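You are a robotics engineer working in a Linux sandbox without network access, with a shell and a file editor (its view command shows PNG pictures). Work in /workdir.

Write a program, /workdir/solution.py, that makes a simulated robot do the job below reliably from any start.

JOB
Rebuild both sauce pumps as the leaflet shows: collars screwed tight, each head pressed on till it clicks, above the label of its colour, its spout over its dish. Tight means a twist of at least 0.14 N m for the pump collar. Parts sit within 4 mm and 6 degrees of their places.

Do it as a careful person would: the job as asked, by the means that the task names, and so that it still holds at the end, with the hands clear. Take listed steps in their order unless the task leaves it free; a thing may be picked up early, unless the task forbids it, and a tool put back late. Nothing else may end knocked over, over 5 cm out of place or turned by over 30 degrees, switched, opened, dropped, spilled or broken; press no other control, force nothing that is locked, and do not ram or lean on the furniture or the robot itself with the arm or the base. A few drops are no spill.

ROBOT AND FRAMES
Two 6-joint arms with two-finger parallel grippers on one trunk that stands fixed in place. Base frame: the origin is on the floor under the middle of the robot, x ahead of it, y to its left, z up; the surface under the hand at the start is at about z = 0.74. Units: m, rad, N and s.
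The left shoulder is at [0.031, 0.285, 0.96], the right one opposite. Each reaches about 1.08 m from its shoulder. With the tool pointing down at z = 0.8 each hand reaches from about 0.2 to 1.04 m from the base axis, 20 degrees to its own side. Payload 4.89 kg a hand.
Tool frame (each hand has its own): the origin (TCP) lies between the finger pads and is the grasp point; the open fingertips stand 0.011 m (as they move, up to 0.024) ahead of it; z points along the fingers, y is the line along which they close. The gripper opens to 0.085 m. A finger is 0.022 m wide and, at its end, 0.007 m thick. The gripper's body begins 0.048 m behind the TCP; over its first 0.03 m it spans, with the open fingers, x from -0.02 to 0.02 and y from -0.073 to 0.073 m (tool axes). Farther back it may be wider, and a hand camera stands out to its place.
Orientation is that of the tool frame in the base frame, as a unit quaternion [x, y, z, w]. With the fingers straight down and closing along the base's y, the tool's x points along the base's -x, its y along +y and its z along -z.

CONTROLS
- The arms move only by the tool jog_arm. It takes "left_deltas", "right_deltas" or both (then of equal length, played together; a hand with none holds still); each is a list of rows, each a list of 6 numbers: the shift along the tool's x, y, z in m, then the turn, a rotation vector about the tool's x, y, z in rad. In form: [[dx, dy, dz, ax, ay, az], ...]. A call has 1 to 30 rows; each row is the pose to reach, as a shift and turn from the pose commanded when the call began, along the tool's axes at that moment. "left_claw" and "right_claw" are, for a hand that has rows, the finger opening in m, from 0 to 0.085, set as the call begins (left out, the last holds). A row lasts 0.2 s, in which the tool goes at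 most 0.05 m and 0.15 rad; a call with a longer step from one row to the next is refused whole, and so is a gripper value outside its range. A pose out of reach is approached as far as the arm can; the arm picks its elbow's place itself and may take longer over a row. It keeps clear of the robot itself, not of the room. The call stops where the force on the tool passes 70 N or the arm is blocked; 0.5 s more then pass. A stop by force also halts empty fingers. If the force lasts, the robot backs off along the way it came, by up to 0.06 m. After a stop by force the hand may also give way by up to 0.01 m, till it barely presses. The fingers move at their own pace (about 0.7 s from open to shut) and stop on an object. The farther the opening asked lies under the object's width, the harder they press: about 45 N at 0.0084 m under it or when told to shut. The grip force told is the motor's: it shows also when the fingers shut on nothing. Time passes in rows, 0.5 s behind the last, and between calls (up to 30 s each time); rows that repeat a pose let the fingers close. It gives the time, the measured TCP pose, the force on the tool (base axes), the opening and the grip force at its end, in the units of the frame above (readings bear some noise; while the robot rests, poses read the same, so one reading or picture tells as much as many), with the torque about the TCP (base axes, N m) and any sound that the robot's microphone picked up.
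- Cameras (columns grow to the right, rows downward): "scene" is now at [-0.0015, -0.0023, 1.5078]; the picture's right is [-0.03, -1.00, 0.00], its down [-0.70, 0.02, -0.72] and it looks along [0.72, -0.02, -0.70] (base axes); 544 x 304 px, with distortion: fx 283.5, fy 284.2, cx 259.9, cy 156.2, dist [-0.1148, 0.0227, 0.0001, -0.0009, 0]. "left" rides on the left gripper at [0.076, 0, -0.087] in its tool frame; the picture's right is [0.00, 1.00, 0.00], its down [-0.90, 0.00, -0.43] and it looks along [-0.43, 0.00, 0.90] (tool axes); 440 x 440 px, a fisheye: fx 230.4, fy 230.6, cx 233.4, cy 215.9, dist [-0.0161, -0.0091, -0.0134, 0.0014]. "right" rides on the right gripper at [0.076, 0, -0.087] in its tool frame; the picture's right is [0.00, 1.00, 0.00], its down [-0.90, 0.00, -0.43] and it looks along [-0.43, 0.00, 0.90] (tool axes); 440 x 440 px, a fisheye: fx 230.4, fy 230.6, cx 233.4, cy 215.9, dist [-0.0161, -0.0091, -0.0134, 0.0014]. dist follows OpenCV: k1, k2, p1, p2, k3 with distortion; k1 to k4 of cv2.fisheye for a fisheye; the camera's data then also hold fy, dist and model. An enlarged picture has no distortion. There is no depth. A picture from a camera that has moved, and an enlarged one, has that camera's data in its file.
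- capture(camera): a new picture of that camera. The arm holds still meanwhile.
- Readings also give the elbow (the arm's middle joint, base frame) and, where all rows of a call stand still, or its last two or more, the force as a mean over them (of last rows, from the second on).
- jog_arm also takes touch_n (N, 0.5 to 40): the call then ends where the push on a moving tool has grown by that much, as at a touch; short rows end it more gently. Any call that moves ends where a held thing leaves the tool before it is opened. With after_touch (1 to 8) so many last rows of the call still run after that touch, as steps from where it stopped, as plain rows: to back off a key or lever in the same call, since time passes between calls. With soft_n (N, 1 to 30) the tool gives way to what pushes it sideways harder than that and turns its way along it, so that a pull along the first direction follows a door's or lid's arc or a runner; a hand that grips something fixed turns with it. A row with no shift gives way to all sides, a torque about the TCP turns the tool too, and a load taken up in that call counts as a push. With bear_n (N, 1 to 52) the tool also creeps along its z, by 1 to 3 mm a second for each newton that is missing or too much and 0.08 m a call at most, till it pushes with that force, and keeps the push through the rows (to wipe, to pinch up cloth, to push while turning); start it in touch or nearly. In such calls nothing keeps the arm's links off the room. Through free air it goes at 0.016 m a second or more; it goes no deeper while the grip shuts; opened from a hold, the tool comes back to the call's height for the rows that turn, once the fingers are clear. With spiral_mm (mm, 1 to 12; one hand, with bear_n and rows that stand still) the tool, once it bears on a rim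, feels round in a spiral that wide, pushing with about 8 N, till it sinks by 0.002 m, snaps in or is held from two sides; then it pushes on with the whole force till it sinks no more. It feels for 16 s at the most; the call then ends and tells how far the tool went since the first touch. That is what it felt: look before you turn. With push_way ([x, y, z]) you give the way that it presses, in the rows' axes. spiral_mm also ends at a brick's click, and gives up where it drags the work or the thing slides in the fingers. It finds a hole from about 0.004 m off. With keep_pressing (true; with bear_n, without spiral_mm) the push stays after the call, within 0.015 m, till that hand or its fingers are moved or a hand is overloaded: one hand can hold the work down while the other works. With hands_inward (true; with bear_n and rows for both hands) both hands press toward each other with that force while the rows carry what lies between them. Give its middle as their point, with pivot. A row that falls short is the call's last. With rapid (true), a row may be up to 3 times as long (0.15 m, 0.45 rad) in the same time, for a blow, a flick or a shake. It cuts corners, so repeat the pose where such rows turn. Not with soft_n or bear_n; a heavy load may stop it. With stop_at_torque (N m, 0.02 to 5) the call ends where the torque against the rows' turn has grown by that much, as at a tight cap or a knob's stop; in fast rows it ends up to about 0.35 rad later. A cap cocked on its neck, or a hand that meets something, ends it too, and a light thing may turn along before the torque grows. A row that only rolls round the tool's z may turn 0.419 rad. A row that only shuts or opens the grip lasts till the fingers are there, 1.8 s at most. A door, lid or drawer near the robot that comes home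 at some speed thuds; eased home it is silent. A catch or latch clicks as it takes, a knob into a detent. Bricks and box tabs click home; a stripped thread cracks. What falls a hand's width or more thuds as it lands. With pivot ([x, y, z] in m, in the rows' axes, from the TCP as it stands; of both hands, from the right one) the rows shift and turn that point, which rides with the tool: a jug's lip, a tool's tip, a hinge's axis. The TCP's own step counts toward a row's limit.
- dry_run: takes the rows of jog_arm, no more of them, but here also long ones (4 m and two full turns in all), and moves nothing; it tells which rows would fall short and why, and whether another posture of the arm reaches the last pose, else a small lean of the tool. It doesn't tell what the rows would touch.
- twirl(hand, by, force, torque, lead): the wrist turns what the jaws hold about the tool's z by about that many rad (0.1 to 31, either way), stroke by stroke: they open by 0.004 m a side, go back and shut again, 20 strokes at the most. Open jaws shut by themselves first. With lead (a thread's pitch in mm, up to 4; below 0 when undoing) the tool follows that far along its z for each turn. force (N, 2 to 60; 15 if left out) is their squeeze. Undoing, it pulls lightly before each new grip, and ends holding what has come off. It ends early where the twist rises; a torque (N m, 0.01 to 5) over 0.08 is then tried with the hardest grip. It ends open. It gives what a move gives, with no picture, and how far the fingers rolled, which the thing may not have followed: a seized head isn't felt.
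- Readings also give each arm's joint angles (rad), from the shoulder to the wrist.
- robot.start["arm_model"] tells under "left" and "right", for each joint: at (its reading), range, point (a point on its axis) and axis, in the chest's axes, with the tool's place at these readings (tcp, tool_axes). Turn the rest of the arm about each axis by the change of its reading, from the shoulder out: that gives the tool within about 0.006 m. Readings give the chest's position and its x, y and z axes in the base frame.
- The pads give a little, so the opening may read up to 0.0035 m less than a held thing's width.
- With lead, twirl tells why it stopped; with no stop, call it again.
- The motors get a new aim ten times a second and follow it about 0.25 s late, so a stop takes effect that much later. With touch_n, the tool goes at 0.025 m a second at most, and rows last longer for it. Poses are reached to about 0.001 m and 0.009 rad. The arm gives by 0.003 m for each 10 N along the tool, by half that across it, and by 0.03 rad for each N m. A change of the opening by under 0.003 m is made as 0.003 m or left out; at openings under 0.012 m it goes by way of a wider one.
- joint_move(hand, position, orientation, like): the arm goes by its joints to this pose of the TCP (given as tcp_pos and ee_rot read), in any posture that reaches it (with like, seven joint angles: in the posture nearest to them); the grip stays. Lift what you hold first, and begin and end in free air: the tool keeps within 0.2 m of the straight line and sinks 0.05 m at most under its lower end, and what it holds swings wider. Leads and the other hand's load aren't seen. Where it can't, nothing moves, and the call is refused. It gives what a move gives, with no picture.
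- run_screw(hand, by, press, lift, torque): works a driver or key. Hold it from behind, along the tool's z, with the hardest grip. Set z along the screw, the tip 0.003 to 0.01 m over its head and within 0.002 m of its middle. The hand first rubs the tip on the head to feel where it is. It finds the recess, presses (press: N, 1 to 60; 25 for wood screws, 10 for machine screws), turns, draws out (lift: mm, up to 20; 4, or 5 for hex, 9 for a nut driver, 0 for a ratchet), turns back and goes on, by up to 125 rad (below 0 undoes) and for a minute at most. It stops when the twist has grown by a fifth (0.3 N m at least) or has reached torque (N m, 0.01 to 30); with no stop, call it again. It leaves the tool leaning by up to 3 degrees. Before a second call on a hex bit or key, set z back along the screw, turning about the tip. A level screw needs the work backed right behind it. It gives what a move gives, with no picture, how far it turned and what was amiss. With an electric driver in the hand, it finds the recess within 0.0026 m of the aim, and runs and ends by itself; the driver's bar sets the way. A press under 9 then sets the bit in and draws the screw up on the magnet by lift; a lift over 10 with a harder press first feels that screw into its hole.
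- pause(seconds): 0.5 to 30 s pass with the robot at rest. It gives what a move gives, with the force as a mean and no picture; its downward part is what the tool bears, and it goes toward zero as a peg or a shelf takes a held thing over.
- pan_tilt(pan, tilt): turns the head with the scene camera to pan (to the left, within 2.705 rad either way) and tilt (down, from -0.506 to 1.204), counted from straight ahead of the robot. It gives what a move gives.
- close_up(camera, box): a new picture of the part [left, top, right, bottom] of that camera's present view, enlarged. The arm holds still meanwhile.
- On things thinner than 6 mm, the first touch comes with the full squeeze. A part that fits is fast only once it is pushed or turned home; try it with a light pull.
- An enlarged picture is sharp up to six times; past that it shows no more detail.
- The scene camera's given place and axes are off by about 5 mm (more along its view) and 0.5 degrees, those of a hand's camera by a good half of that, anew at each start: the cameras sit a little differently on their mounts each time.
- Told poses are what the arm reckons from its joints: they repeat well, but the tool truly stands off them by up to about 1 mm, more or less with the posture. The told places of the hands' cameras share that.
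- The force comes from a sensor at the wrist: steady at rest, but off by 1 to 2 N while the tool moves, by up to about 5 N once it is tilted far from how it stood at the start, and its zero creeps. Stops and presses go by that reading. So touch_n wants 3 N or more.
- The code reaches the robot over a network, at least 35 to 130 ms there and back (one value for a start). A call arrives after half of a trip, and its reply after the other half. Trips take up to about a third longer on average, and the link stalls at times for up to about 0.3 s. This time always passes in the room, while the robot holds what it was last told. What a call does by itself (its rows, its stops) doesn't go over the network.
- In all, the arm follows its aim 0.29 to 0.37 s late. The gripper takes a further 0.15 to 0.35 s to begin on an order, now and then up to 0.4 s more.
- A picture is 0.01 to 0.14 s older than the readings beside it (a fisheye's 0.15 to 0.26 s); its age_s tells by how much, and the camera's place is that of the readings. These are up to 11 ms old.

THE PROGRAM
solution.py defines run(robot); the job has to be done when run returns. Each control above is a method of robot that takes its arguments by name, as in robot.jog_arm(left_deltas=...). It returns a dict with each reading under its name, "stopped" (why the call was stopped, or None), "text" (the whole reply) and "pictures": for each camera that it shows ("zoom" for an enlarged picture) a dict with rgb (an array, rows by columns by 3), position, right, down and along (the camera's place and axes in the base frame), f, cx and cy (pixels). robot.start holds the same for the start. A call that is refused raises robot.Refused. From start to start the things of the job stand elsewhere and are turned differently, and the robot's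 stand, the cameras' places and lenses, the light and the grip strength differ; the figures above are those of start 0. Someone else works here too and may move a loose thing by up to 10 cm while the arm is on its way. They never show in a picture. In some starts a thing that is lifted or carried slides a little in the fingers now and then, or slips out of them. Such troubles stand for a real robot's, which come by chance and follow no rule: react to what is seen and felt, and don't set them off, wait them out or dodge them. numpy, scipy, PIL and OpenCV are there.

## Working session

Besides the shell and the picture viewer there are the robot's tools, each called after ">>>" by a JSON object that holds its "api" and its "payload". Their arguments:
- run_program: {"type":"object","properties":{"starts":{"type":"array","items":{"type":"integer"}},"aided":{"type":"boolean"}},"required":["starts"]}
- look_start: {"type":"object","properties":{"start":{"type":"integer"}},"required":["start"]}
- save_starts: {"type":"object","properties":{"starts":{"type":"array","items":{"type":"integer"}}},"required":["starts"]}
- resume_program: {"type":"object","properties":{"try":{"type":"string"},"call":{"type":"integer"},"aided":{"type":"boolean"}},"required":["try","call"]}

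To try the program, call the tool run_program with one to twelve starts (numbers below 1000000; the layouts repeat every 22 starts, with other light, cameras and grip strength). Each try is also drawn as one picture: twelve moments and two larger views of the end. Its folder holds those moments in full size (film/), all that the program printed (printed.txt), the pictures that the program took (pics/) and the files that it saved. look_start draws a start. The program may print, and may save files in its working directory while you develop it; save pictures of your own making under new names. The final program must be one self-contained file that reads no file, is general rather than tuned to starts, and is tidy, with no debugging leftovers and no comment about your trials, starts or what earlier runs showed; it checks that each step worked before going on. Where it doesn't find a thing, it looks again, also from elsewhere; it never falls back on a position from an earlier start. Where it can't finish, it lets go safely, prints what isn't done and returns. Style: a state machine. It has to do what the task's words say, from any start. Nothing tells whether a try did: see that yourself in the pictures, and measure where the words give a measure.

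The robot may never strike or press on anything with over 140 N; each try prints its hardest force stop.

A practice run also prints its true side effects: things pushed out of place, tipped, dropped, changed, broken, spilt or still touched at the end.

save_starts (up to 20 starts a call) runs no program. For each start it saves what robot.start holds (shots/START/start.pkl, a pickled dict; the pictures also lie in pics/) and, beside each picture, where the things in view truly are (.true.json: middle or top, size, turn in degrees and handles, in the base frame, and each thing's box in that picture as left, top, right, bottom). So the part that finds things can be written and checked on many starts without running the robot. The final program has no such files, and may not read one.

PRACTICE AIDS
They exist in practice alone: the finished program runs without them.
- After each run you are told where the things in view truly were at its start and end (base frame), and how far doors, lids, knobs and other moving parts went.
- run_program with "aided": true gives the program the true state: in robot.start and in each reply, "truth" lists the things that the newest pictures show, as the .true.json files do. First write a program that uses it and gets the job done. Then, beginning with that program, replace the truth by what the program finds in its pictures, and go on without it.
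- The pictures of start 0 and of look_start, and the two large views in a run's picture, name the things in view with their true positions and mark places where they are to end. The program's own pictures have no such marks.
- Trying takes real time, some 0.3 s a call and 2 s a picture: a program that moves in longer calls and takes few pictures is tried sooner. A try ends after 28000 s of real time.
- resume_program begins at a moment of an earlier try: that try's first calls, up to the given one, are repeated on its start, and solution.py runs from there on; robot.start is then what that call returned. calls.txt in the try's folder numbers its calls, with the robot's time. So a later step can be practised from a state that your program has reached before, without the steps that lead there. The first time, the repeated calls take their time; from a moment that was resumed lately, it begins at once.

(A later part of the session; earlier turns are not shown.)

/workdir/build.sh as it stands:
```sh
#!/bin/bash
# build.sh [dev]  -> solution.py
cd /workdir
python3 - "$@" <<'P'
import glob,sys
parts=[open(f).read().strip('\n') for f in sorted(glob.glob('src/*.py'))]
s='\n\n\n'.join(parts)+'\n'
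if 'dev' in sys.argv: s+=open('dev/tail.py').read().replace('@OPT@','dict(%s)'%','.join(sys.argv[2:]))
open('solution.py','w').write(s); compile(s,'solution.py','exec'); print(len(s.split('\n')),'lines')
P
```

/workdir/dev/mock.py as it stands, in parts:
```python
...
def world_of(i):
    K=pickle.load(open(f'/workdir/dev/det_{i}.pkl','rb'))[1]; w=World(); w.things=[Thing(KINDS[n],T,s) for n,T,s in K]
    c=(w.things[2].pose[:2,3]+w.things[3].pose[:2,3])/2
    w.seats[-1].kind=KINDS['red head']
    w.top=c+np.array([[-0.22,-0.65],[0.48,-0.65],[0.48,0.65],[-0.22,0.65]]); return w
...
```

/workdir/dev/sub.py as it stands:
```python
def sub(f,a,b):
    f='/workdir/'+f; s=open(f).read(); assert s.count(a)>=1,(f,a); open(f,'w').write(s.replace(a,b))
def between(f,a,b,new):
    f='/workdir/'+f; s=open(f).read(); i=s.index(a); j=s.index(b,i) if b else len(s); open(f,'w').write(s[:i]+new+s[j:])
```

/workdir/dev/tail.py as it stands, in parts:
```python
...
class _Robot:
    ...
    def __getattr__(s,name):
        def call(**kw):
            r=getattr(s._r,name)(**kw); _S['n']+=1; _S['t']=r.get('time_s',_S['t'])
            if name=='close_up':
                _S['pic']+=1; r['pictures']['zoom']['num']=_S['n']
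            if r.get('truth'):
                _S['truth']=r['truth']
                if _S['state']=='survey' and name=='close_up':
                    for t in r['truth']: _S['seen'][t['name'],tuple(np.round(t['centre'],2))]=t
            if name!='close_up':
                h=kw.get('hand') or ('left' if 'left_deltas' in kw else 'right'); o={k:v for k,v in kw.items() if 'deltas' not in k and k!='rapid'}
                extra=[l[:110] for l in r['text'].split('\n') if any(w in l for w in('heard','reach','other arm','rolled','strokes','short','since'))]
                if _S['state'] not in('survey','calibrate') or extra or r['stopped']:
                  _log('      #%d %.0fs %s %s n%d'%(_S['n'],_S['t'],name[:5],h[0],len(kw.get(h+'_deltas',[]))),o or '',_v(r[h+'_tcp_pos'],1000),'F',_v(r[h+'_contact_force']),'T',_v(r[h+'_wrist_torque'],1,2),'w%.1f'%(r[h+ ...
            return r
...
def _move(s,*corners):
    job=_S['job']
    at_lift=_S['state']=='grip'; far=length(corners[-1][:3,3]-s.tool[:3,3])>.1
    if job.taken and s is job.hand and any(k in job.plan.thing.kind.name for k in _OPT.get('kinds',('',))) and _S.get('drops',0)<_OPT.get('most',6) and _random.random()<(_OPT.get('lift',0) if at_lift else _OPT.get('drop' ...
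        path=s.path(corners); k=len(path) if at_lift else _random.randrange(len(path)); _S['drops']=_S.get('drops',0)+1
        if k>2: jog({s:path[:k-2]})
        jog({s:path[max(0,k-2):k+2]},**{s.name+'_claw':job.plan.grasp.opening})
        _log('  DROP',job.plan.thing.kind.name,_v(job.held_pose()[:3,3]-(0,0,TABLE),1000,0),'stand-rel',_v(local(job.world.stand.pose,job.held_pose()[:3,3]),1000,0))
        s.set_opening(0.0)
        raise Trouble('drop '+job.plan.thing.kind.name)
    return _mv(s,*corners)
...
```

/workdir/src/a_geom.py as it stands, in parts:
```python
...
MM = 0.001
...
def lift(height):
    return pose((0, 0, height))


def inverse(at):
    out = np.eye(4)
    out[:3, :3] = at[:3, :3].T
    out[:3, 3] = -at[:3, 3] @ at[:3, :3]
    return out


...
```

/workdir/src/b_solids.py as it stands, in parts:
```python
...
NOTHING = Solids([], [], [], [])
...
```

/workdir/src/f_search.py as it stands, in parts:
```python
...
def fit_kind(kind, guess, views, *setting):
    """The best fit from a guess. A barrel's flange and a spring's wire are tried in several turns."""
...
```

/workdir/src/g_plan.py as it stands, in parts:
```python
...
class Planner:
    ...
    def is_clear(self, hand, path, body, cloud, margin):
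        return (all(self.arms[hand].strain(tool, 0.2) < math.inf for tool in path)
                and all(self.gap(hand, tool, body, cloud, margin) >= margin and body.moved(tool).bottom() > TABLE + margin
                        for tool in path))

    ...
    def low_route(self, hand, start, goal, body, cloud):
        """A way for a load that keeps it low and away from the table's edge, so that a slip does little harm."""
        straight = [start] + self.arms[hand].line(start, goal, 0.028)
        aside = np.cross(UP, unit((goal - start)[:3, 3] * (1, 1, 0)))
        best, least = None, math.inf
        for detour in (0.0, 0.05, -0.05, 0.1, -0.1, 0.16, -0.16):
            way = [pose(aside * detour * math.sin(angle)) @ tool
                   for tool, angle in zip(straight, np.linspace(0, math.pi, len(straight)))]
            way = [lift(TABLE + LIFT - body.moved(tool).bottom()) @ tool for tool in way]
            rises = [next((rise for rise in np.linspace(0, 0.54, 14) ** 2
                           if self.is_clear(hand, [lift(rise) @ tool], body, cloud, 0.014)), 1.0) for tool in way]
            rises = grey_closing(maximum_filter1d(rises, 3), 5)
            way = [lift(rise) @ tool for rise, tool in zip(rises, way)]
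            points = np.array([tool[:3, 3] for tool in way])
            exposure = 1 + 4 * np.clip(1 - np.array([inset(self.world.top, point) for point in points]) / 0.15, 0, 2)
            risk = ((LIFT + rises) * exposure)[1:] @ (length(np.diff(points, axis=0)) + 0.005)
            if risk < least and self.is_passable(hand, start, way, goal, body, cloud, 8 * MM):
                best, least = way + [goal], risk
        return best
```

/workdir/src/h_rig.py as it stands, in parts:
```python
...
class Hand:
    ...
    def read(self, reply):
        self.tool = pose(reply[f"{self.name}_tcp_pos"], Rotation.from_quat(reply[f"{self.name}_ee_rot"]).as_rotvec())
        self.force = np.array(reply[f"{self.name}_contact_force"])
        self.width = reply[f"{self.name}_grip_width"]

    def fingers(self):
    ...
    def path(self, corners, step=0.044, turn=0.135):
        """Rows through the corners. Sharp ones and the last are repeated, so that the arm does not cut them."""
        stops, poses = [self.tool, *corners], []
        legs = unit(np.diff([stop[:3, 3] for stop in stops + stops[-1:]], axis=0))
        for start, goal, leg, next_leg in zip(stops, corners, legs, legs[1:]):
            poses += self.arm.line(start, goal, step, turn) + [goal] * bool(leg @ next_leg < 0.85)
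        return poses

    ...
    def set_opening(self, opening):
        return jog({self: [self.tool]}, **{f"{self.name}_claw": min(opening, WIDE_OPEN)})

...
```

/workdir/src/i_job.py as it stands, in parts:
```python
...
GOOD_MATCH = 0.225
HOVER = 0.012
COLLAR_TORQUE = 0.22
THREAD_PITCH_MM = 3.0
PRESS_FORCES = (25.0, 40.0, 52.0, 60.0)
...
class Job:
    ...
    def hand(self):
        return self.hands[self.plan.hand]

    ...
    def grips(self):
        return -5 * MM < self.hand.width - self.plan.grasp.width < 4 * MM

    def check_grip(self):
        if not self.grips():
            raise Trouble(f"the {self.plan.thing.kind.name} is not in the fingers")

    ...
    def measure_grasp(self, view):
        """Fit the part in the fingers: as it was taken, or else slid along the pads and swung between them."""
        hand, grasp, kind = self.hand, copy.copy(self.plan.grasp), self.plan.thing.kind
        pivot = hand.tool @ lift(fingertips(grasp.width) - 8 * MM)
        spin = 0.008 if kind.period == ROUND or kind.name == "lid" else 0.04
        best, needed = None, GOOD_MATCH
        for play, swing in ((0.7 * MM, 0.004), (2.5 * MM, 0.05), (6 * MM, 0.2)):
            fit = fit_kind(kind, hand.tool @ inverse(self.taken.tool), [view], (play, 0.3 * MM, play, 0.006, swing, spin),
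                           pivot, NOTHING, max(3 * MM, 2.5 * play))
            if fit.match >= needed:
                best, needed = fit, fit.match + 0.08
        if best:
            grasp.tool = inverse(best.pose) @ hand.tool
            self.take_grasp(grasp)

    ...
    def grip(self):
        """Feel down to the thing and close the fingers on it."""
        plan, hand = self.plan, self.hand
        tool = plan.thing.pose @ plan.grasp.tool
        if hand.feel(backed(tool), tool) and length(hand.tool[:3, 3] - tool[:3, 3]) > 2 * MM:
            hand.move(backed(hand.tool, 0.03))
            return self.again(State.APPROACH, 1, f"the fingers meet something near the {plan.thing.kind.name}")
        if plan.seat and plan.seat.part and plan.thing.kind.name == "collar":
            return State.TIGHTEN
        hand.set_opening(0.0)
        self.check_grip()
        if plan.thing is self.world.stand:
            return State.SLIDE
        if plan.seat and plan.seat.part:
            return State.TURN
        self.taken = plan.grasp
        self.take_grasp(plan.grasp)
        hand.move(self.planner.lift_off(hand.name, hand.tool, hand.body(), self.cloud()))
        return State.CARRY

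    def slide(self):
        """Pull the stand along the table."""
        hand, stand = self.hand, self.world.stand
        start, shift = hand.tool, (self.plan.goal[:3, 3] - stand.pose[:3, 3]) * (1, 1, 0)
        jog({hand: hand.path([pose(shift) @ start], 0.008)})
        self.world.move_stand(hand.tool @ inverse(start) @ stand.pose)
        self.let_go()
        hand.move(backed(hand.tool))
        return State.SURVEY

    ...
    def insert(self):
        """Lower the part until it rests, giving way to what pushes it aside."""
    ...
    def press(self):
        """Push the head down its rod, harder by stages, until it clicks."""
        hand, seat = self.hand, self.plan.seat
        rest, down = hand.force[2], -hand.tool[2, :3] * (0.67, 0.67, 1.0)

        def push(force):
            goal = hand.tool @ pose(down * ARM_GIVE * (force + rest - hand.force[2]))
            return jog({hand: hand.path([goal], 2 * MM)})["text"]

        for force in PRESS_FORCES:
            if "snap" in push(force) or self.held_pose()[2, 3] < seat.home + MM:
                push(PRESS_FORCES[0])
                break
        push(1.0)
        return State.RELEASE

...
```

```bash
cd /workdir && cat src/a_geom.py src/b_solids.py src/c_shapes.py src/c_zgripper.py
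```

```text
import copy
import enum
import functools
import itertools
import math
from collections import Counter
from typing import NamedTuple

import cv2
import numpy as np
from scipy.ndimage import grey_closing, maximum_filter1d
from scipy.spatial import cKDTree
from scipy.spatial.transform import Rotation

MM = 0.001
UP = np.array([0.0, 0.0, 1.0])
HANDS = ("left", "right")


# ---------------------------------------------------------------------------------------------
# Rigid poses, as 4 x 4 matrices
# ---------------------------------------------------------------------------------------------

def pose(shift=(0, 0, 0), turn=(0, 0, 0)):
    out = np.eye(4)
    out[:3, :3] = cv2.Rodrigues(np.asarray(turn, float))[0]
    out[:3, 3] = shift
    return out


def frame(origin, x, y, z):
    out = np.eye(4)
    out[:3] = np.column_stack([x, y, z, origin])
    return out


def turn_x(angle):
    return pose(turn=(angle, 0, 0))


def turn_y(angle):
    return pose(turn=(0, angle, 0))


def turn_z(angle):
    return pose(turn=(0, 0, angle))


def lift(height):
    return pose((0, 0, height))


def inverse(at):
    out = np.eye(4)
    out[:3, :3] = at[:3, :3].T
    out[:3, 3] = -at[:3, 3] @ at[:3, :3]
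    return out


def place(at, points):
    return np.asarray(points, float) @ at[:3, :3].T + at[:3, 3]


def local(at, points):
    return (np.asarray(points, float) - at[:3, 3]) @ at[:3, :3]


def rotation_vector(at):
    return Rotation.from_matrix(at[:3, :3]).as_rotvec()


def rigid(at):
    """The pose with its rounding errors taken out."""
    return pose(at[:3, 3], rotation_vector(at))


def length(vectors):
    return np.linalg.norm(vectors, axis=-1)


def unit(vectors):
    return vectors / (length(vectors)[..., None] + 1e-12)


def wrap(angle, period=2 * math.pi):
    return (angle + period / 2) % period - period / 2


def heading(at):
    return math.atan2(at[1, 0], at[0, 0])


def lean(at):
    return math.acos(min(1.0, max(-1.0, at[2, 2])))


def between(start, end):
    """The smallest rotation that carries one direction into another."""
    axis = np.cross(start, end)
    return pose(turn=unit(axis) * math.atan2(length(axis), np.dot(start, end)))


def turned_about(point, turn):
    return pose(point) @ turn @ pose(-np.asarray(point))


POINTING_DOWN = turn_y(math.pi)
# ---------------------------------------------------------------------------------------------
# Solids and shapes
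# ---------------------------------------------------------------------------------------------

class Solids:
    """Boxes and cylinders, each with an optional bore along its own z."""

    def __init__(self, frames, halves, rounds, bores):
        self.frames = np.asarray(frames, float).reshape(-1, 4, 4)
        self.halves = np.asarray(halves, float).reshape(-1, 3)
        self.rounds = np.asarray(rounds, bool)
        self.bores = np.asarray(bores, float)

    def __add__(self, other):
        return Solids(*(np.concatenate(pair) for pair in zip(vars(self).values(), vars(other).values())))

    def moved(self, at):
        return Solids(at @ self.frames, self.halves, self.rounds, self.bores)

    def grown(self, margin):
        return Solids(self.frames, np.maximum(self.halves + margin, 0), self.rounds,
                      np.where(self.bores > 0, self.bores - margin, 0))

    def _inside(self, points):
        return (points[None] - self.frames[:, None, :3, 3]) @ self.frames[:, :3, :3]

    def distance(self, points):
        """Signed distance of each point from the nearest solid, with the bores taken as filled."""
        inside = self._inside(points)
        over = np.abs(inside) - self.halves[:, None]
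        over[self.rounds, :, 0] = length(inside[self.rounds, :, :2]) - self.halves[self.rounds, :1]
        over[self.rounds, :, 1] = -1.0
        return (length(np.maximum(over, 0)) + np.minimum(over.max(axis=2), 0)).min(axis=0, initial=1.0)

    def gap(self, points, limit):
        """The least distance from the points, or the limit if none comes nearer."""
        centre = self.frames[:, :3, 3]
        extent = (np.abs(self.frames[:, :3, :3]) * self.halves[:, None]).sum(axis=2) + limit
        for axis in (2, 1, 0):
            values = points[:, axis]
            points = points[(values > (centre - extent)[:, axis].min()) & (values < (centre + extent)[:, axis].max())]
        near = (np.abs(points - centre[:, None]) < extent[:, None]).all(axis=2)
        which = near.any(axis=1)
        close = Solids(self.frames[which], self.halves[which], self.rounds[which], self.bores[which])
        return close.distance(points[near.any(axis=0)]).min(initial=limit)

    def bottom(self):
        """Height of the lowest point."""
        sag = np.abs(self.frames[:, 2, :3]) * self.halves
        across = np.where(self.rounds, np.hypot(sag[:, 0], sag[:, 1]), sag[:, 0] + sag[:, 1])
        return (self.frames[:, 2, 3] - across - sag[:, 2]).min()

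    def hide(self, eye, points):
        """Which of the points cannot be seen from the eye."""
        start = self._inside(points)
        way = self._inside(eye[None]) - start + 1e-9
        half = self.halves[:, None]
        ends = np.stack([(-half - start) / way, (half - start) / way])
        enter, leave = ends.min(axis=0).max(axis=2), ends.max(axis=0).min(axis=2)
        rate = (way[..., :2] ** 2).sum(axis=2)
        middle = -(start[..., :2] * way[..., :2]).sum(axis=2) / rate
        miss = (start[..., :2] ** 2).sum(axis=2) / rate - middle ** 2
        outer = np.where(self.rounds[:, None], np.sqrt(np.maximum(half[..., 0] ** 2 / rate - miss, 0)), np.inf)
        inner = np.sqrt(np.maximum(self.bores[:, None] ** 2 / rate - miss, 0))
        enter = np.maximum(np.maximum(enter, middle - outer), 0)
        leave = np.minimum(np.minimum(leave, middle + outer), 1)
        return ((enter < leave) & ((enter < middle - inner) | (leave > middle + inner))).any(axis=0)

    def skin(self, spacing=4 * MM):
        """Points spread over the outer surfaces."""
        out = []
        for at, half, is_round in zip(self.frames, self.halves, self.rounds):
            axes = [np.linspace(-1, 1, 2 + int(2 * h / spacing)) for h in half]
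            grid = np.stack(np.meshgrid(*axes), axis=-1).reshape(-1, 3)
            grid = grid[np.abs(grid).max(axis=1) == 1]
            if is_round:
                grid[:, :2] = unit(grid[:, :2]) * np.abs(grid[:, :2]).max(axis=1, keepdims=True)
            out.append(place(at, grid * half))
        return np.concatenate(out)


NOTHING = Solids([], [], [], [])


def box(x, y, z, bore=0.0):
    """A box over three ranges, in millimetres like all dimensions of shapes."""
    spans = np.array([x, y, z], float) * MM
    return Solids(pose(spans.mean(axis=1)), np.ptp(spans, axis=1) / 2, [False], [bore * MM])


def tube(radius, z, bore=0.0, at=(0, 0)):
    half = np.array([radius, radius, abs(z[1] - z[0]) / 2])
    return Solids(pose(np.array([*at, sum(z) / 2]) * MM), half * MM, [True], [bore * MM])


def bar(start, end, radius):
    way = np.subtract(end, start).astype(float)
    return tube(radius, (0, length(way))).moved(pose(np.multiply(start, MM)) @ between(UP, way))


def edge(points, tangents, wire):
    """Rows of point, tangent and wire radius. A wire shows as a contour on either side."""
    sides = (wire, -wire) if wire else (0.0,)
    return np.concatenate([np.column_stack([points * MM, unit(tangents), np.full(len(points), side * MM)])
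                           for side in sides])


def line(start, end, count, wire=0.0):
    way = np.subtract(end, start).astype(float)
    return edge(start + way * ((np.arange(count) + 0.5) / count)[:, None], np.tile(way, (count, 1)), wire)


def oblong(x, y, z, count):
    corners = [(x[0], y[0], z), (x[1], y[0], z), (x[1], y[1], z), (x[0], y[1], z)]
    return np.concatenate([line(corners[i - 1], corners[i], count) for i in range(4)])


def circle(radius, z, count, wire=0.0, at=(0, 0)):
    angles = (np.arange(count) + 0.5) * 2 * math.pi / count
    cos, sin = np.cos(angles), np.sin(angles)
    return edge(np.column_stack([at[0] + radius * cos, at[1] + radius * sin, np.full(count, z)]),
                np.column_stack([-sin, cos, np.zeros(count)]), wire)


def globe(radius, z, count):
    """A sphere's contour, as wires through its middle in directions that spread evenly."""
    rise, angles = (np.arange(count) + 0.5) / count * 0.6, np.arange(count) * math.pi * (3 - math.sqrt(5))
    flat = np.sqrt(1 - rise ** 2)
    return edge(np.tile((0.0, 0.0, z), (count, 1)), np.column_stack([flat * np.cos(angles), flat * np.sin(angles), rise]), radius)
class Shape:
    """What a thing takes up and the edges it shows, in its own frame: z up, origin underneath."""

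    def __init__(self, solids, edges, spacing=4 * MM, **colours):
        self.solids = sum(solids, NOTHING)
        self.edges = np.concatenate(edges)
        self.colours = {name: np.concatenate(rows)[:, :3] for name, rows in colours.items()}
        self.skin = self.solids.skin(spacing)
        self.core = self.solids.grown(-2.5 * MM).skin(2 * spacing)


def sides(radius, z, count):
    return line((0, 0, z[0]), (0, 0, z[1]), count, radius)


def rack_shape(flip):
    cups = [(21, 33, 17, (31.5 * flip, 75)), (17, 16, 13, (-32.5 * flip, 75)), (9, 11, 6, (-32.5 * flip, 4)),
            (7, 20, 0, (31.5 * flip, 4)), (10, 18, 0, (-32.5 * flip, -71)), (5.5, 32, 0, (-32.5 * flip, -71)),
            (6, 12, 0, (39.5 * flip, -81))]
    return Shape([box((-62, 62), (-102, 102), (0, 8))] + [tube(r, (8, top), bore, at) for r, top, bore, at in cups],
                 [oblong((-61.5, 61.5), (-102, 102), 7, 20)]
                 + [circle(bore or r, top, 16, at=at) for r, top, bore, at in cups],
                 light=[line((0, -20, 8), (0, 60, 8), 3), oblong((-54, 54), (-94, 94), 8, 5)])


def head_shape(colour):
    return Shape([tube(19.8, (30, 43.5)), tube(17.3, (43.5, 46)), tube(11, (0, 30)),
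                  bar((0, -11, 21.5), (0, -98, 21.5), 4), bar((0, -98, 21.5), (0, -100, 6), 4)],
                 [circle(17.35, 43.5, 40, 2.5), circle(20, 31.3, 40), sides(20, (32, 43), 4), sides(11, (1, 24), 6),
                  circle(11, 0, 16), circle(7.3, 0, 16), line((0, -14, 21.5), (0, -92, 21.5), 20, 3.95)],
                 **{colour: [circle(16, 37, 12)]})


def coil_shape(phase):
    """The spring's wire, for close views. Its closed end turns are sampled more densely."""
    turns = np.concatenate([np.arange(0, 1, 1 / 30), np.arange(1, 8, 1 / 10), np.arange(8, 9, 1 / 30)])
    angles, z = turns * 2 * math.pi + phase, np.interp(turns, (0, 1, 8, 9), (1, 3, 47, 49))
    x, y = 10.15 * np.cos(angles), 10.15 * np.sin(angles)
    return Shape([tube(9, (3, 47))], [edge(np.column_stack([x, y, z]), np.column_stack([-y, x, np.gradient(z, angles)]), 0.97)])


DISH = Shape([tube(26.2, (13, 17), 23.7), tube(24.5, (3, 13), 23.2), tube(23.7, (0, 3))],
             [circle(26.2, 17, 48), circle(23.7, 17, 48), circle(21.75, 3.1, 24), circle(23.3, 0.3, 36)],
             dark=[circle(10, 12, 4), circle(20, 15, 10)])
LID = Shape([box((-52, 52), (-64, 64), (7, 10.8), 16), box((-44, 44), (-54, 54), (0, 7), 20),
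             box((-20, 20), (19, 24), (11, 26)), box((-20, 20), (-24, -19), (11, 26))],
            [oblong((-52, 52), (-64, 64), 10.8, 24), circle(16, 10.8, 32),
             line((-20, 24, 26), (20, 24, 26), 8), line((-20, -24, 26), (20, -24, 26), 8)],
            light=[circle(35, 11, 4), oblong((-45, 45), (-57, 57), 11, 4)])
BARREL = Shape([tube(15, (8, 120), 12), tube(14.2, (120, 122), 13.3), tube(11, (0, 8)), box((-18, 18), (-18, 18), (88, 92.7), 12)],
               [circle(14.4, 122.3, 32), circle(13.35, 122.3, 32), oblong((-18, 18), (-18, 18), 92.7, 10),
                sides(15.5, (10, 85), 14), circle(15.5, 7.2, 24), sides(15.2, (95, 118), 4)],
               light=[circle(20, 91, 4)] + [circle(13, z, 4) for z in (15, 45, 110)])
BALL = Shape([tube(7.2, (4, 12)), tube(4.5, (1.2, 14.8)), tube(1.5, (0, 16))], [globe(8, 8, 34)], spot=[circle(3, 9, 4)], glint=[circle(0.5, 13, 4)])
SPRING = Shape([tube(11.2, (0, 49.5), 9.7)],
               [circle(11.1, 49, 32), circle(9.7, 49.5, 32), circle(11.1, 0.8, 32), sides(11.05, (3, 47), 16)],
               wiry=[circle(7, z, 4) for z in (5, 15, 25, 35, 45)])
COILS = [coil_shape(step * math.pi / 5) for step in range(10)]
PISTON = Shape([tube(11.3, (2, 18.7)), tube(9.5, (0, 2)), tube(6, (18.7, 87.3)), tube(4.7, (87.3, 89.3))],
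               [circle(4.8, 89.3, 20), circle(5.95, 87.3, 16), circle(11.4, 18.7, 28), circle(11.4, 11, 28), circle(11.7, 7, 28),
                sides(6, (22, 85), 12), sides(11.25, (3, 18), 6)],
               dark=[circle(8.5, 14, 6)], light=[circle(1.5, 87, 3)])
COLLAR = Shape([tube(20.7, (0, 17.3), 6.6)], [circle(20.95, 17.4, 90), circle(6.7, 17.4, 28), circle(20.95, 0.5, 45), circle(15.5, 0, 36),
                sides(20.95, (1, 16.5), 12)],
               dark=[circle(11, 17, 6), circle(17, 17, 8)])
CREAM_HEAD, RED_HEAD = head_shape("light"), head_shape("red")
LEAFLET = Shape([box((-210, 210), (0, 3), (3, 297)).moved(turn_x(-0.47)), box((-210, 210), (137, 195), (0, 265))],
                [line((-210, 0, 2), (210, 0, 2), 40)] + [line((x, 0, 2), (x, 60, 120), 8) for x in (-210, 210)],
                spacing=12 * MM, light=[line((-30, y, 2 * y), (x, y, 2 * y), 4) for y in (3, 40) for x in (210, -210)],
                blue=[line((-210, -8, 0), (210, -8, 0), 7)] + [line((x, 0, 0), (x, 30, 0), 5) for x in (-222, 222)])
STAND = Shape([box((-112, 112), (-31, -22), (0, 105)), box((-112, 112), (94, 103), (0, 105)),
               box((-112, -102), (-22, 94), (0, 105)), box((102, 112), (-22, 94), (0, 105)),
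               box((-10, 10), (-22, 94), (0, 105)), box((-112, 112), (-103, 94), (0, 12)),
               tube(29.5, (12, 15), 26, (-56, -66.5)), tube(29.5, (12, 15), 26, (56, -66.5))],
              [oblong((-112, 112), (-31, 103), 104.7, 20), oblong((-102, -10), (-22, 94), 104.7, 12),
               oblong((10, 102), (-22, 94), 104.7, 12), line((-112, -103, 11.5), (112, -103, 11.5), 20),
               line((-112, -103, 11.5), (-112, -31, 11.5), 10), line((112, -103, 11.5), (112, -31, 11.5), 10)]
              + [circle(radius, 14.5, 24, at=(x, -66.5)) for x in (-56, 56) for radius in (26.5, 29.5)],
              spacing=6 * MM, light=[line((0, 0, 105), (0, 90, 105), 5), oblong((-107, 107), (-26.5, 98.5), 105, 5),
                     line((-100, -96, 12), (100, -96, 12), 6)])
RACKS = [rack_shape(1), rack_shape(-1)]
# ---------------------------------------------------------------------------------------------
# The robot's body
# ---------------------------------------------------------------------------------------------

WIDE_OPEN = 0.085
CAMERA_PITCH = math.asin(0.43)
CAMERA = pose((0.076, 0, -0.087)) @ turn_y(-CAMERA_PITCH) @ turn_z(math.pi / 2)
CAMERA_BODY = box((35, 112), (-26, 26), (-140, -76))

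PAD_EDGES = np.concatenate([
    line((11.45, 43.9, -25), (11.45, 43.9, 6), 12), line((11.45, 49, -25), (11.45, 49, 6), 12),
    line((11.45, 44.5, -26.7), (11.45, 48.5, -26.7), 8), line((11.45, 44, 6.9), (11.45, 48.5, 6.9), 8),
    line((-10.55, 42.5, -25), (-10.55, 42.5, 3), 16), line((-10.55, 42.8, -26.65), (-10.55, 44, -26.65), 5),
    line((6.95, 56.3, -21), (6.95, 56.3, -11), 6), line((6.95, 53, 4.8), (6.95, 54.2, 4.8), 4),
    line((6.95, 45, -26.65), (6.95, 48, -26.65), 5)])
OPEN_PADS = Shape([tube(38, (-120, -80))], [PAD_EDGES, PAD_EDGES * [1, -1, 1, 1, -1, 1, 1]])


def fingertips(opening):
    """How far the fingertips stand ahead of the tool point."""
    return math.sqrt(0.0571 ** 2 - (opening / 2 - 0.0052) ** 2) - 0.0327


@functools.lru_cache(maxsize=None)
def fingers(opening):
    """The parts of the hand that its camera sees, in the tool frame."""
    half, tip = opening / 2 / MM, fingertips(opening) / MM
    return sum((box(x, sorted(side * value for value in y), z) for side in (1, -1) for x, y, z in (
        ((-11, 11), (half, half + 7), (tip - 38, tip)),
        ((-8, 8), (half + 7, half + 14), (tip - 38, tip - 5)),
        ((-20, 20), (half + 1, half + 15), (tip - 52, tip - 35)),
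        ((-20, 20), (half + 1, 55 + half / 2), (-85, tip - 44)))), box((-20, 20), (-38, 38), (-80, -48)))


@functools.lru_cache(maxsize=None)
def gripper(opening):
    """The hand without its camera, in the tool frame."""
    half, tip = opening / 2 / MM, fingertips(opening) / MM
    links = [box((-20, 20), sorted((side * max(0.0, half / 2 - 4), side * (half + 1))), (-85, tip - 44)) for side in (1, -1)]
    return sum(links, fingers(opening) + tube(44, (-305, -72)) + box((-63, -30), (-28, 28), (-130, -70)))


class Arm:
    """Closed-form inverse kinematics, elbow up. The left arm is the right one's mirror image."""

    def __init__(self, model, chest):
        point, axis = np.array(model["point"]), np.array(model["axis"])
        self.mirror = np.array([1.0, math.copysign(1.0, axis[0, 2]), 1.0])
        self.base = point[0] + chest
        self.range = np.array(model["range"])[[0, 1, 3, 4, 5, 6]] + (0.08, -0.08)
        self.upper = length(np.cross(point[3] - point[1], axis[1]))
        self.fore = length(np.cross(point[4] - point[3], axis[1]))
        self.link = abs((point[6] - point[5]) @ axis[5])
        self.offset = abs((point[5] - point[0]) @ axis[1])
        self.hand = abs((np.array(model["tcp"]) - point[5]) @ axis[6])

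    def solve(self, tool):
        """Joint angles for a tool pose. Beyond its reach the arm comes out stretched."""
        x, z = (tool[:3, 0] * self.mirror).tolist(), (tool[:3, 2] * self.mirror).tolist()
        wx, wy, wz = ((tool[:3, 3] - self.base - self.hand * tool[:3, 2]) * self.mirror).tolist()
        pan = math.atan2(wy, wx) - math.asin(self.offset / max(math.hypot(wx, wy), self.offset))
        c, s = math.cos(pan), math.sin(pan)
        bend = math.acos(min(1.0, max(-1.0, c * z[1] - s * z[0])))
        pitch = math.atan2(-c * z[0] - s * z[1], -z[2])
        link = (c * math.cos(pitch), s * math.cos(pitch), -math.sin(pitch))
        out, up = c * wx + s * wy - self.link * math.cos(pitch), wz - self.link * link[2]
        cosine = min(1.0, max(-1.0, (out ** 2 + up ** 2 - self.upper ** 2 - self.fore ** 2) / (2 * self.upper * self.fore)))
        elbow = math.acos(cosine)
        raised = math.atan2(out, up) - math.atan2(self.fore * math.sin(elbow), self.upper + self.fore * cosine)
        across = (link[1] * z[2] - link[2] * z[1], link[2] * z[0] - link[0] * z[2], link[0] * z[1] - link[1] * z[0])
        roll = math.atan2(sum(a * b for a, b in zip(x, across)), -sum(a * b for a, b in zip(x, link)))
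        return pan, raised, elbow, raised + elbow - pitch, bend, roll

    def strain(self, tool, elbow=0.3):
        """How awkward a tool pose is; infinite where the arm cannot or should not take it."""
        joints = self.solve(tool)
        if (not elbow <= joints[2] < 2.6 or not 0.5 < joints[4] < math.pi - 0.5 or tool[1, 3] * self.mirror[1] > 0.36
                or not all(low < angle < high for angle, (low, high) in zip(joints, self.range.tolist()))):
            return math.inf
        return max(0.0, 0.7 - joints[2]) + 0.03 * abs(joints[5]) + max(0.0, abs(joints[5]) - 2.6)

    def links(self, tool):
        """The wrist and the forearm."""
        pan, raised, elbow, flex = self.solve(tool)[:4]
        out = np.array([math.cos(pan), math.sin(pan), 0.0]) * self.mirror
        aside = np.array([-math.sin(pan), math.cos(pan), 0.0]) * self.mirror
        link = out * math.cos(raised + elbow - flex) - UP * math.sin(raised + elbow - flex)
        fore = out * math.sin(raised + elbow) + UP * math.cos(raised + elbow)
        middle = tool[:3, 3] - self.hand * tool[:3, 2] - self.link * link
        frames = [frame(middle + 0.05 * link, aside, np.cross(link, aside), link),
                  frame(middle - 0.07 * aside, link, np.cross(aside, link), aside),
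                  frame(middle - self.offset * aside - self.fore / 2 * fore, aside, np.cross(fore, aside), fore)]
        return Solids(frames, [(0.045, 0.045, 0.11), (0.048, 0.048, 0.125), (0.052, 0.052, self.fore / 2)], [True] * 3, [0] * 3)

    def line(self, start, goal, step=0.044, turn=0.135):
        """Poses along a straight move, rolled the way that keeps the last joint in its range."""
        swing = between(start[:3, 2], goal[:3, 2])
        swung = swing @ start
        swung[:3, 3] = goal[:3, 3]
        first = self.solve(start)[5]
        roll = (self.solve(goal)[5] - first - wrap(self.solve(swung)[5] - first)) * self.mirror[1]
        swing = rotation_vector(swing)
        count = max(1, math.ceil(max(length(goal[:3, 3] - start[:3, 3]) / step, math.hypot(length(swing), roll) / turn)))
        poses = []
        for share in np.arange(1, count + 1) / count:
            poses.append(pose(turn=swing * share) @ start @ turn_z(roll * share))
            poses[-1][:3, 3] = start[:3, 3] * (1 - share) + goal[:3, 3] * share
        return poses
```

```bash
cd /workdir && cat dev/sub.py && cp -r src bak/src5 && grep -n "TROUBLE\|held thing" runs/018_start*/log.txt | grep -v "drop " | head -40
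```

```text
def sub(f,a,b):
    f='/workdir/'+f; s=open(f).read(); assert s.count(a)>=1,(f,a); open(f,'w').write(s.replace(a,b))
def between(f,a,b,new):
    f='/workdir/'+f; s=open(f).read(); i=s.index(a); j=s.index(b,i) if b else len(s); open(f,'w').write(s[:i]+new+s[j:])
runs/018_start22/log.txt:628:      #447 1015s jog_a r n26  [850.5 -174.3 847.3] F [-0.9 -0.2 0.7] T [0.01 -0.11 -0.03] w0.0 stopped in row 10 (right hand): the held thing left the tool 
runs/018_start22/log.txt:629:  !! TROUBLE Trouble('the right arm was stopped: stopped in row 10 (right hand): the held thing left the tool; the commanded pose is now the measured one')
runs/018_start22/log.txt:630:  ?? SETBACK the right arm was stopped: stopped in row 10 (right hand): the held thing left the tool; the commanded pose is now the measured one
runs/018_start26/log.txt:452:  !! TROUBLE Trouble('the piston is not where it was')
runs/018_start27/log.txt:1120:      #929 1969s jog_a l n26  [743.5 392.9 831.0] F [0.2 1.0 0.5] T [-0.14 0.02 0.02] w0.0 stopped in row 5 (left hand): the held thing left the tool;  
runs/018_start27/log.txt:1121:  !! TROUBLE Trouble('the left arm was stopped: stopped in row 5 (left hand): the held thing left the tool; the commanded pose is now the measured one')
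runs/018_start27/log.txt:1122:  ?? SETBACK the left arm was stopped: stopped in row 5 (left hand): the held thing left the tool; the commanded pose is now the measured one
runs/018_start27/log.txt:1181:  !! TROUBLE Trouble('the cream head is not where it was')
runs/018_start27/log.txt:1189:  !! TROUBLE Trouble('there is no way to fit the cream head of the left pump')
runs/018_start27/log.txt:1195:  !! TROUBLE Trouble('there is no way to fit the cream head of the left pump')
runs/018_start27/log.txt:1220:  !! TROUBLE Trouble('the cream head is not in the fingers')
runs/018_start27/log.txt:1229:  !! TROUBLE Trouble('there is no way to fit the cream head of the left pump')
runs/018_start27/log.txt:1249:  !! TROUBLE Trouble('the cream head is not where it was')
runs/018_start27/log.txt:1271:  !! TROUBLE Trouble('the cream head is not where it was')
runs/018_start27/log.txt:1279:  !! TROUBLE Trouble('there is no way to fit the cream head of the left pump')
runs/018_start27/log.txt:1300:  !! TROUBLE Trouble('the cream head is not where it was')
runs/018_start27/log.txt:1308:  !! TROUBLE Trouble('there is no way to fit the cream head of the left pump')
runs/018_start27/log.txt:1328:  !! TROUBLE Trouble('the cream head is not where it was')
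runs/018_start27/log.txt:1351:  !! TROUBLE Trouble('the cream head is not where it was')
runs/018_start27/log.txt:1359:  !! TROUBLE Trouble('there is no way to fit the cream head of the left pump')
runs/018_start27/log.txt:1386:  !! TROUBLE Trouble('the cream head is not where it was')
runs/018_start27/log.txt:1408:  !! TROUBLE Trouble('the cream head is not where it was')
runs/018_start29/log.txt:263:  !! TROUBLE Trouble('the barrel is not where it was')
runs/018_start29/log.txt:816:      #768 1422s jog_a l n18  [794.6 165.4 861.4] F [1.0 0.3 0.3] T [-0.08 0.11 0.00] w0.0 stopped in row 7 (left hand): the held thing left the tool;  
runs/018_start29/log.txt:817:  !! TROUBLE Trouble('the left arm was stopped: stopped in row 7 (left hand): the held thing left the tool; the commanded pose is now the measured one')
runs/018_start29/log.txt:818:  ?? SETBACK the left arm was stopped: stopped in row 7 (left hand): the held thing left the tool; the commanded pose is now the measured one
runs/018_start29/log.txt:893:  !! TROUBLE Trouble('the right arm was stopped: stopped in row 8 (right hand): the force on the tool passed its limit at 72 N (the readings are from after the stop); the commanded pose is now the measured one')
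runs/018_start34/log.txt:299:  !! TROUBLE Trouble('the part does not stay put in the fingers')
runs/018_start34/log.txt:846:      #499 1115s jog_a l n18  [787.3 179.5 829.8] F [-0.3 -0.6 -0.3] T [0.06 0.01 0.00] w24.4 stopped in row 7 (left hand): the held thing left the tool;  
runs/018_start34/log.txt:847:  !! TROUBLE Refused('row 1 steps farther than a row can; nothing moved')
runs/018_start35/log.txt:89:  !! TROUBLE Trouble('the stand is not where it was')
runs/018_start35/log.txt:867:      #678 1409s jog_a r n30  [928.1 -218.9 828.0] F [-1.7 -0.6 -0.8] T [0.10 -0.30 0.01] w28.0 stopped in row 8 (right hand): the held thing left the tool; 
runs/018_start35/log.txt:868:  !! TROUBLE Trouble('the right arm was stopped: stopped in row 8 (right hand): the held thing left the tool; the commanded pose is now the measured one')
runs/018_start35/log.txt:869:  ?? SETBACK the right arm was stopped: stopped in row 8 (right hand): the held thing left the tool; the commanded pose is now the measured one
```

```bash
cd /workdir && cat > /tmp/e1.py <<'E'
import sys; sys.path.insert(0,'/workdir/dev')
from sub import *
sub('src/h_rig.py','''        self.width = reply[f"{self.name}_grip_width"]
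''','''        self.width, self.squeeze = reply[f"{self.name}_grip_width"], reply[f"{self.name}_gripper_force"]
''')
sub('src/i_job.py','''HOVER = 0.012
''','''HOVER = 0.012
PINCH = 5 * MM
''')
sub('src/i_job.py','''        return -5 * MM < self.hand.width - self.plan.grasp.width < 4 * MM
''','''        return self.hand.squeeze > 6.0 and abs(self.hand.width - self.plan.grasp.width) < PINCH
''')
sub('src/i_job.py','''        """Feel down to the thing and close the fingers on it."""''','''        """Feel down to the thing and close the fingers on it; gently, so that they cannot flick it away."""''')
sub('src/i_job.py','''        hand.set_opening(0.0)
        self.check_grip()
        if plan.thing is self.world.stand:
''','''        hand.set_opening(plan.grasp.width - PINCH)
        self.check_grip()
        if plan.thing is self.world.stand:
''')
sub('src/i_job.py','''        hand, stand = self.hand, self.world.stand
        start, shift''','''        hand, stand = self.hand, self.world.stand
        hand.set_opening(0.0)
        start, shift''')
sub('src/i_job.py','''        hand, seat = self.hand, self.plan.seat
        rest, down''','''        hand, seat = self.hand, self.plan.seat
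        hand.set_opening(0.0)
        rest, down''')
between('src/i_job.py','        for play, swing in ((0.7 * MM, 0.004)','            if fit.match >= needed:','''        for start, play, swing in ((grasp, 0.7 * MM, 0.004), (self.taken, 2.5 * MM, 0.05), (self.taken, 6 * MM, 0.2)):
            fit = fit_kind(kind, hand.tool @ inverse(start.tool), [view], (play, 0.3 * MM, play, 0.006, swing, spin),
                           pivot, NOTHING, max(3 * MM, 2.5 * play))
''')
sub('src/i_job.py','"""Fit the part in the fingers: as it was taken, or else slid along the pads and swung between them."""','"""Fit the part in the fingers: as last known, or else slid along the pads and swung between them."""')
sub('src/g_plan.py','''                           if self.is_clear(hand, [lift(rise) @ tool], body, cloud, 0.014)), 1.0) for tool in way]''','''                           if self.is_clear(hand, [lift(rise) @ tool], body, cloud, 0.022)), 1.0) for tool in way]''')
sub('dev/tail.py',"""'w%.1f'%(r[h+'_grip_width']*1000),""","""'w%.1f/%.0f'%(r[h+'_grip_width']*1000,r[h+'_gripper_force']),""")
sub('dev/tail.py',"s.set_opening(0.0)\n","s.set_opening(job.plan.grasp.width-PINCH)\n")
E
python3 /tmp/e1.py && ./build.sh dev && cat dev/mock.py | head -60
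```

```text
2116 lines
from lib import *
def arms_of(i=0):
    st=pickle.load(open(f'/workdir/shots/{i}/start.pkl','rb'))
    return {h:Arm(st['arm_model'][h],np.array(st['chest position'])) for h in HANDS}
def world_of(i):
    K=pickle.load(open(f'/workdir/dev/det_{i}.pkl','rb'))[1]; w=World(); w.things=[Thing(KINDS[n],T,s) for n,T,s in K]
    c=(w.things[2].pose[:2,3]+w.things[3].pose[:2,3])/2
    w.seats[-1].kind=KINDS['red head']
    w.top=c+np.array([[-0.22,-0.65],[0.48,-0.65],[0.48,0.65],[-0.22,0.65]]); return w
PARK={h:pose((0.45,s*0.62,1.12))@POINTING_DOWN for h,s in (('left',1),('right',-1))}
STAT=[]
def carried(P,w,h,g,th,tool,hover):
    body=gripper(g.width)+CAMERA_BODY+th.shape.solids.moved(inverse(g.tool)); t0=time.time(); up=P.lift_off(h,tool,body,w.cloud(th))
    way=P.low_route(h,up,hover,body,w.cloud(th)); STAT.append(time.time()-t0)
    return '' if way else '~' if P.route(h,up,hover,body,w.cloud(th)) else '!carry'
def simulate(w,arms):
    P=Planner(w,arms); out=[]; at=dict(PARK); last=None
    for step in range(45):
        open_=[s for s in w.seats if not s.part]
        if not open_: return out,True
        t0=time.time()
        p=P.stand_move() if not w.seated() and not P.works_at(w.stand.pose) else P.next_move([s for s in open_ if s.step==open_[0].step])
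        dt=time.time()-t0
        if not p: out.append('NOPLAN:'+open_[0].kind.name+('' if P.works_at(w.stand.pose) else '(stand)')); return out,False
        h,g,th=p.hand,p.grasp,p.thing; tag=''
        if last and last!=h:
            if not P.route(last,at[last],PARK[last],gripper(.06)+CAMERA_BODY,w.cloud()): tag+='!park'
            at[last]=PARK[last]
        last=h; tool=th.pose@g.tool
        if not P.route(h,at[h],backed(tool),gripper(g.opening)+CAMERA_BODY,w.cloud()): tag+='!go'
        if th is w.stand:
            out.append('STAND%s%.0f/%.0f'%(h[0],*(p.goal[:2,3]-th.pose[:2,3])*1000)+'p%.0f'%math.degrees(g.pitch)+tag); w.move_stand(p.goal); at[h]=backed(p.goal@g.tool); continue
        hover=at_height(p.goal,p.seat.entry+0.012)@g.tool if p.seat else lift(.035)@p.goal@g.tool
        tag+=carried(P,w,h,g,th,tool,hover)
        th.pose=p.goal; end=p.goal@g.tool
        if p.seat: p.seat.part=th; end=lift(let_go_height(p.seat,p.goal,end,g.width)-p.goal[2,3])@end
        at[h]=backed(end)
        out.append((th.kind.name[:4] if p.seat else '>'+th.kind.name[:4].upper())+h[0]+('%.0f'%math.degrees(g.pitch) if g.pitch else '')+tag+('(%.0fs)'%(time.time()-t0) if time.time()-t0>4 else ''))
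    return out,False
if __name__=='__main__':
    arms=arms_of()
    for i in map(int,sys.argv[1:]):
        t0=time.time(); out,ok=simulate(world_of(i),arms); print(i,'OK' if ok else 'FAIL','%.0fs'%(time.time()-t0),' '.join(out),'low %.1f/%.1f'%(np.mean(STAT),max(STAT)),flush=True)
```

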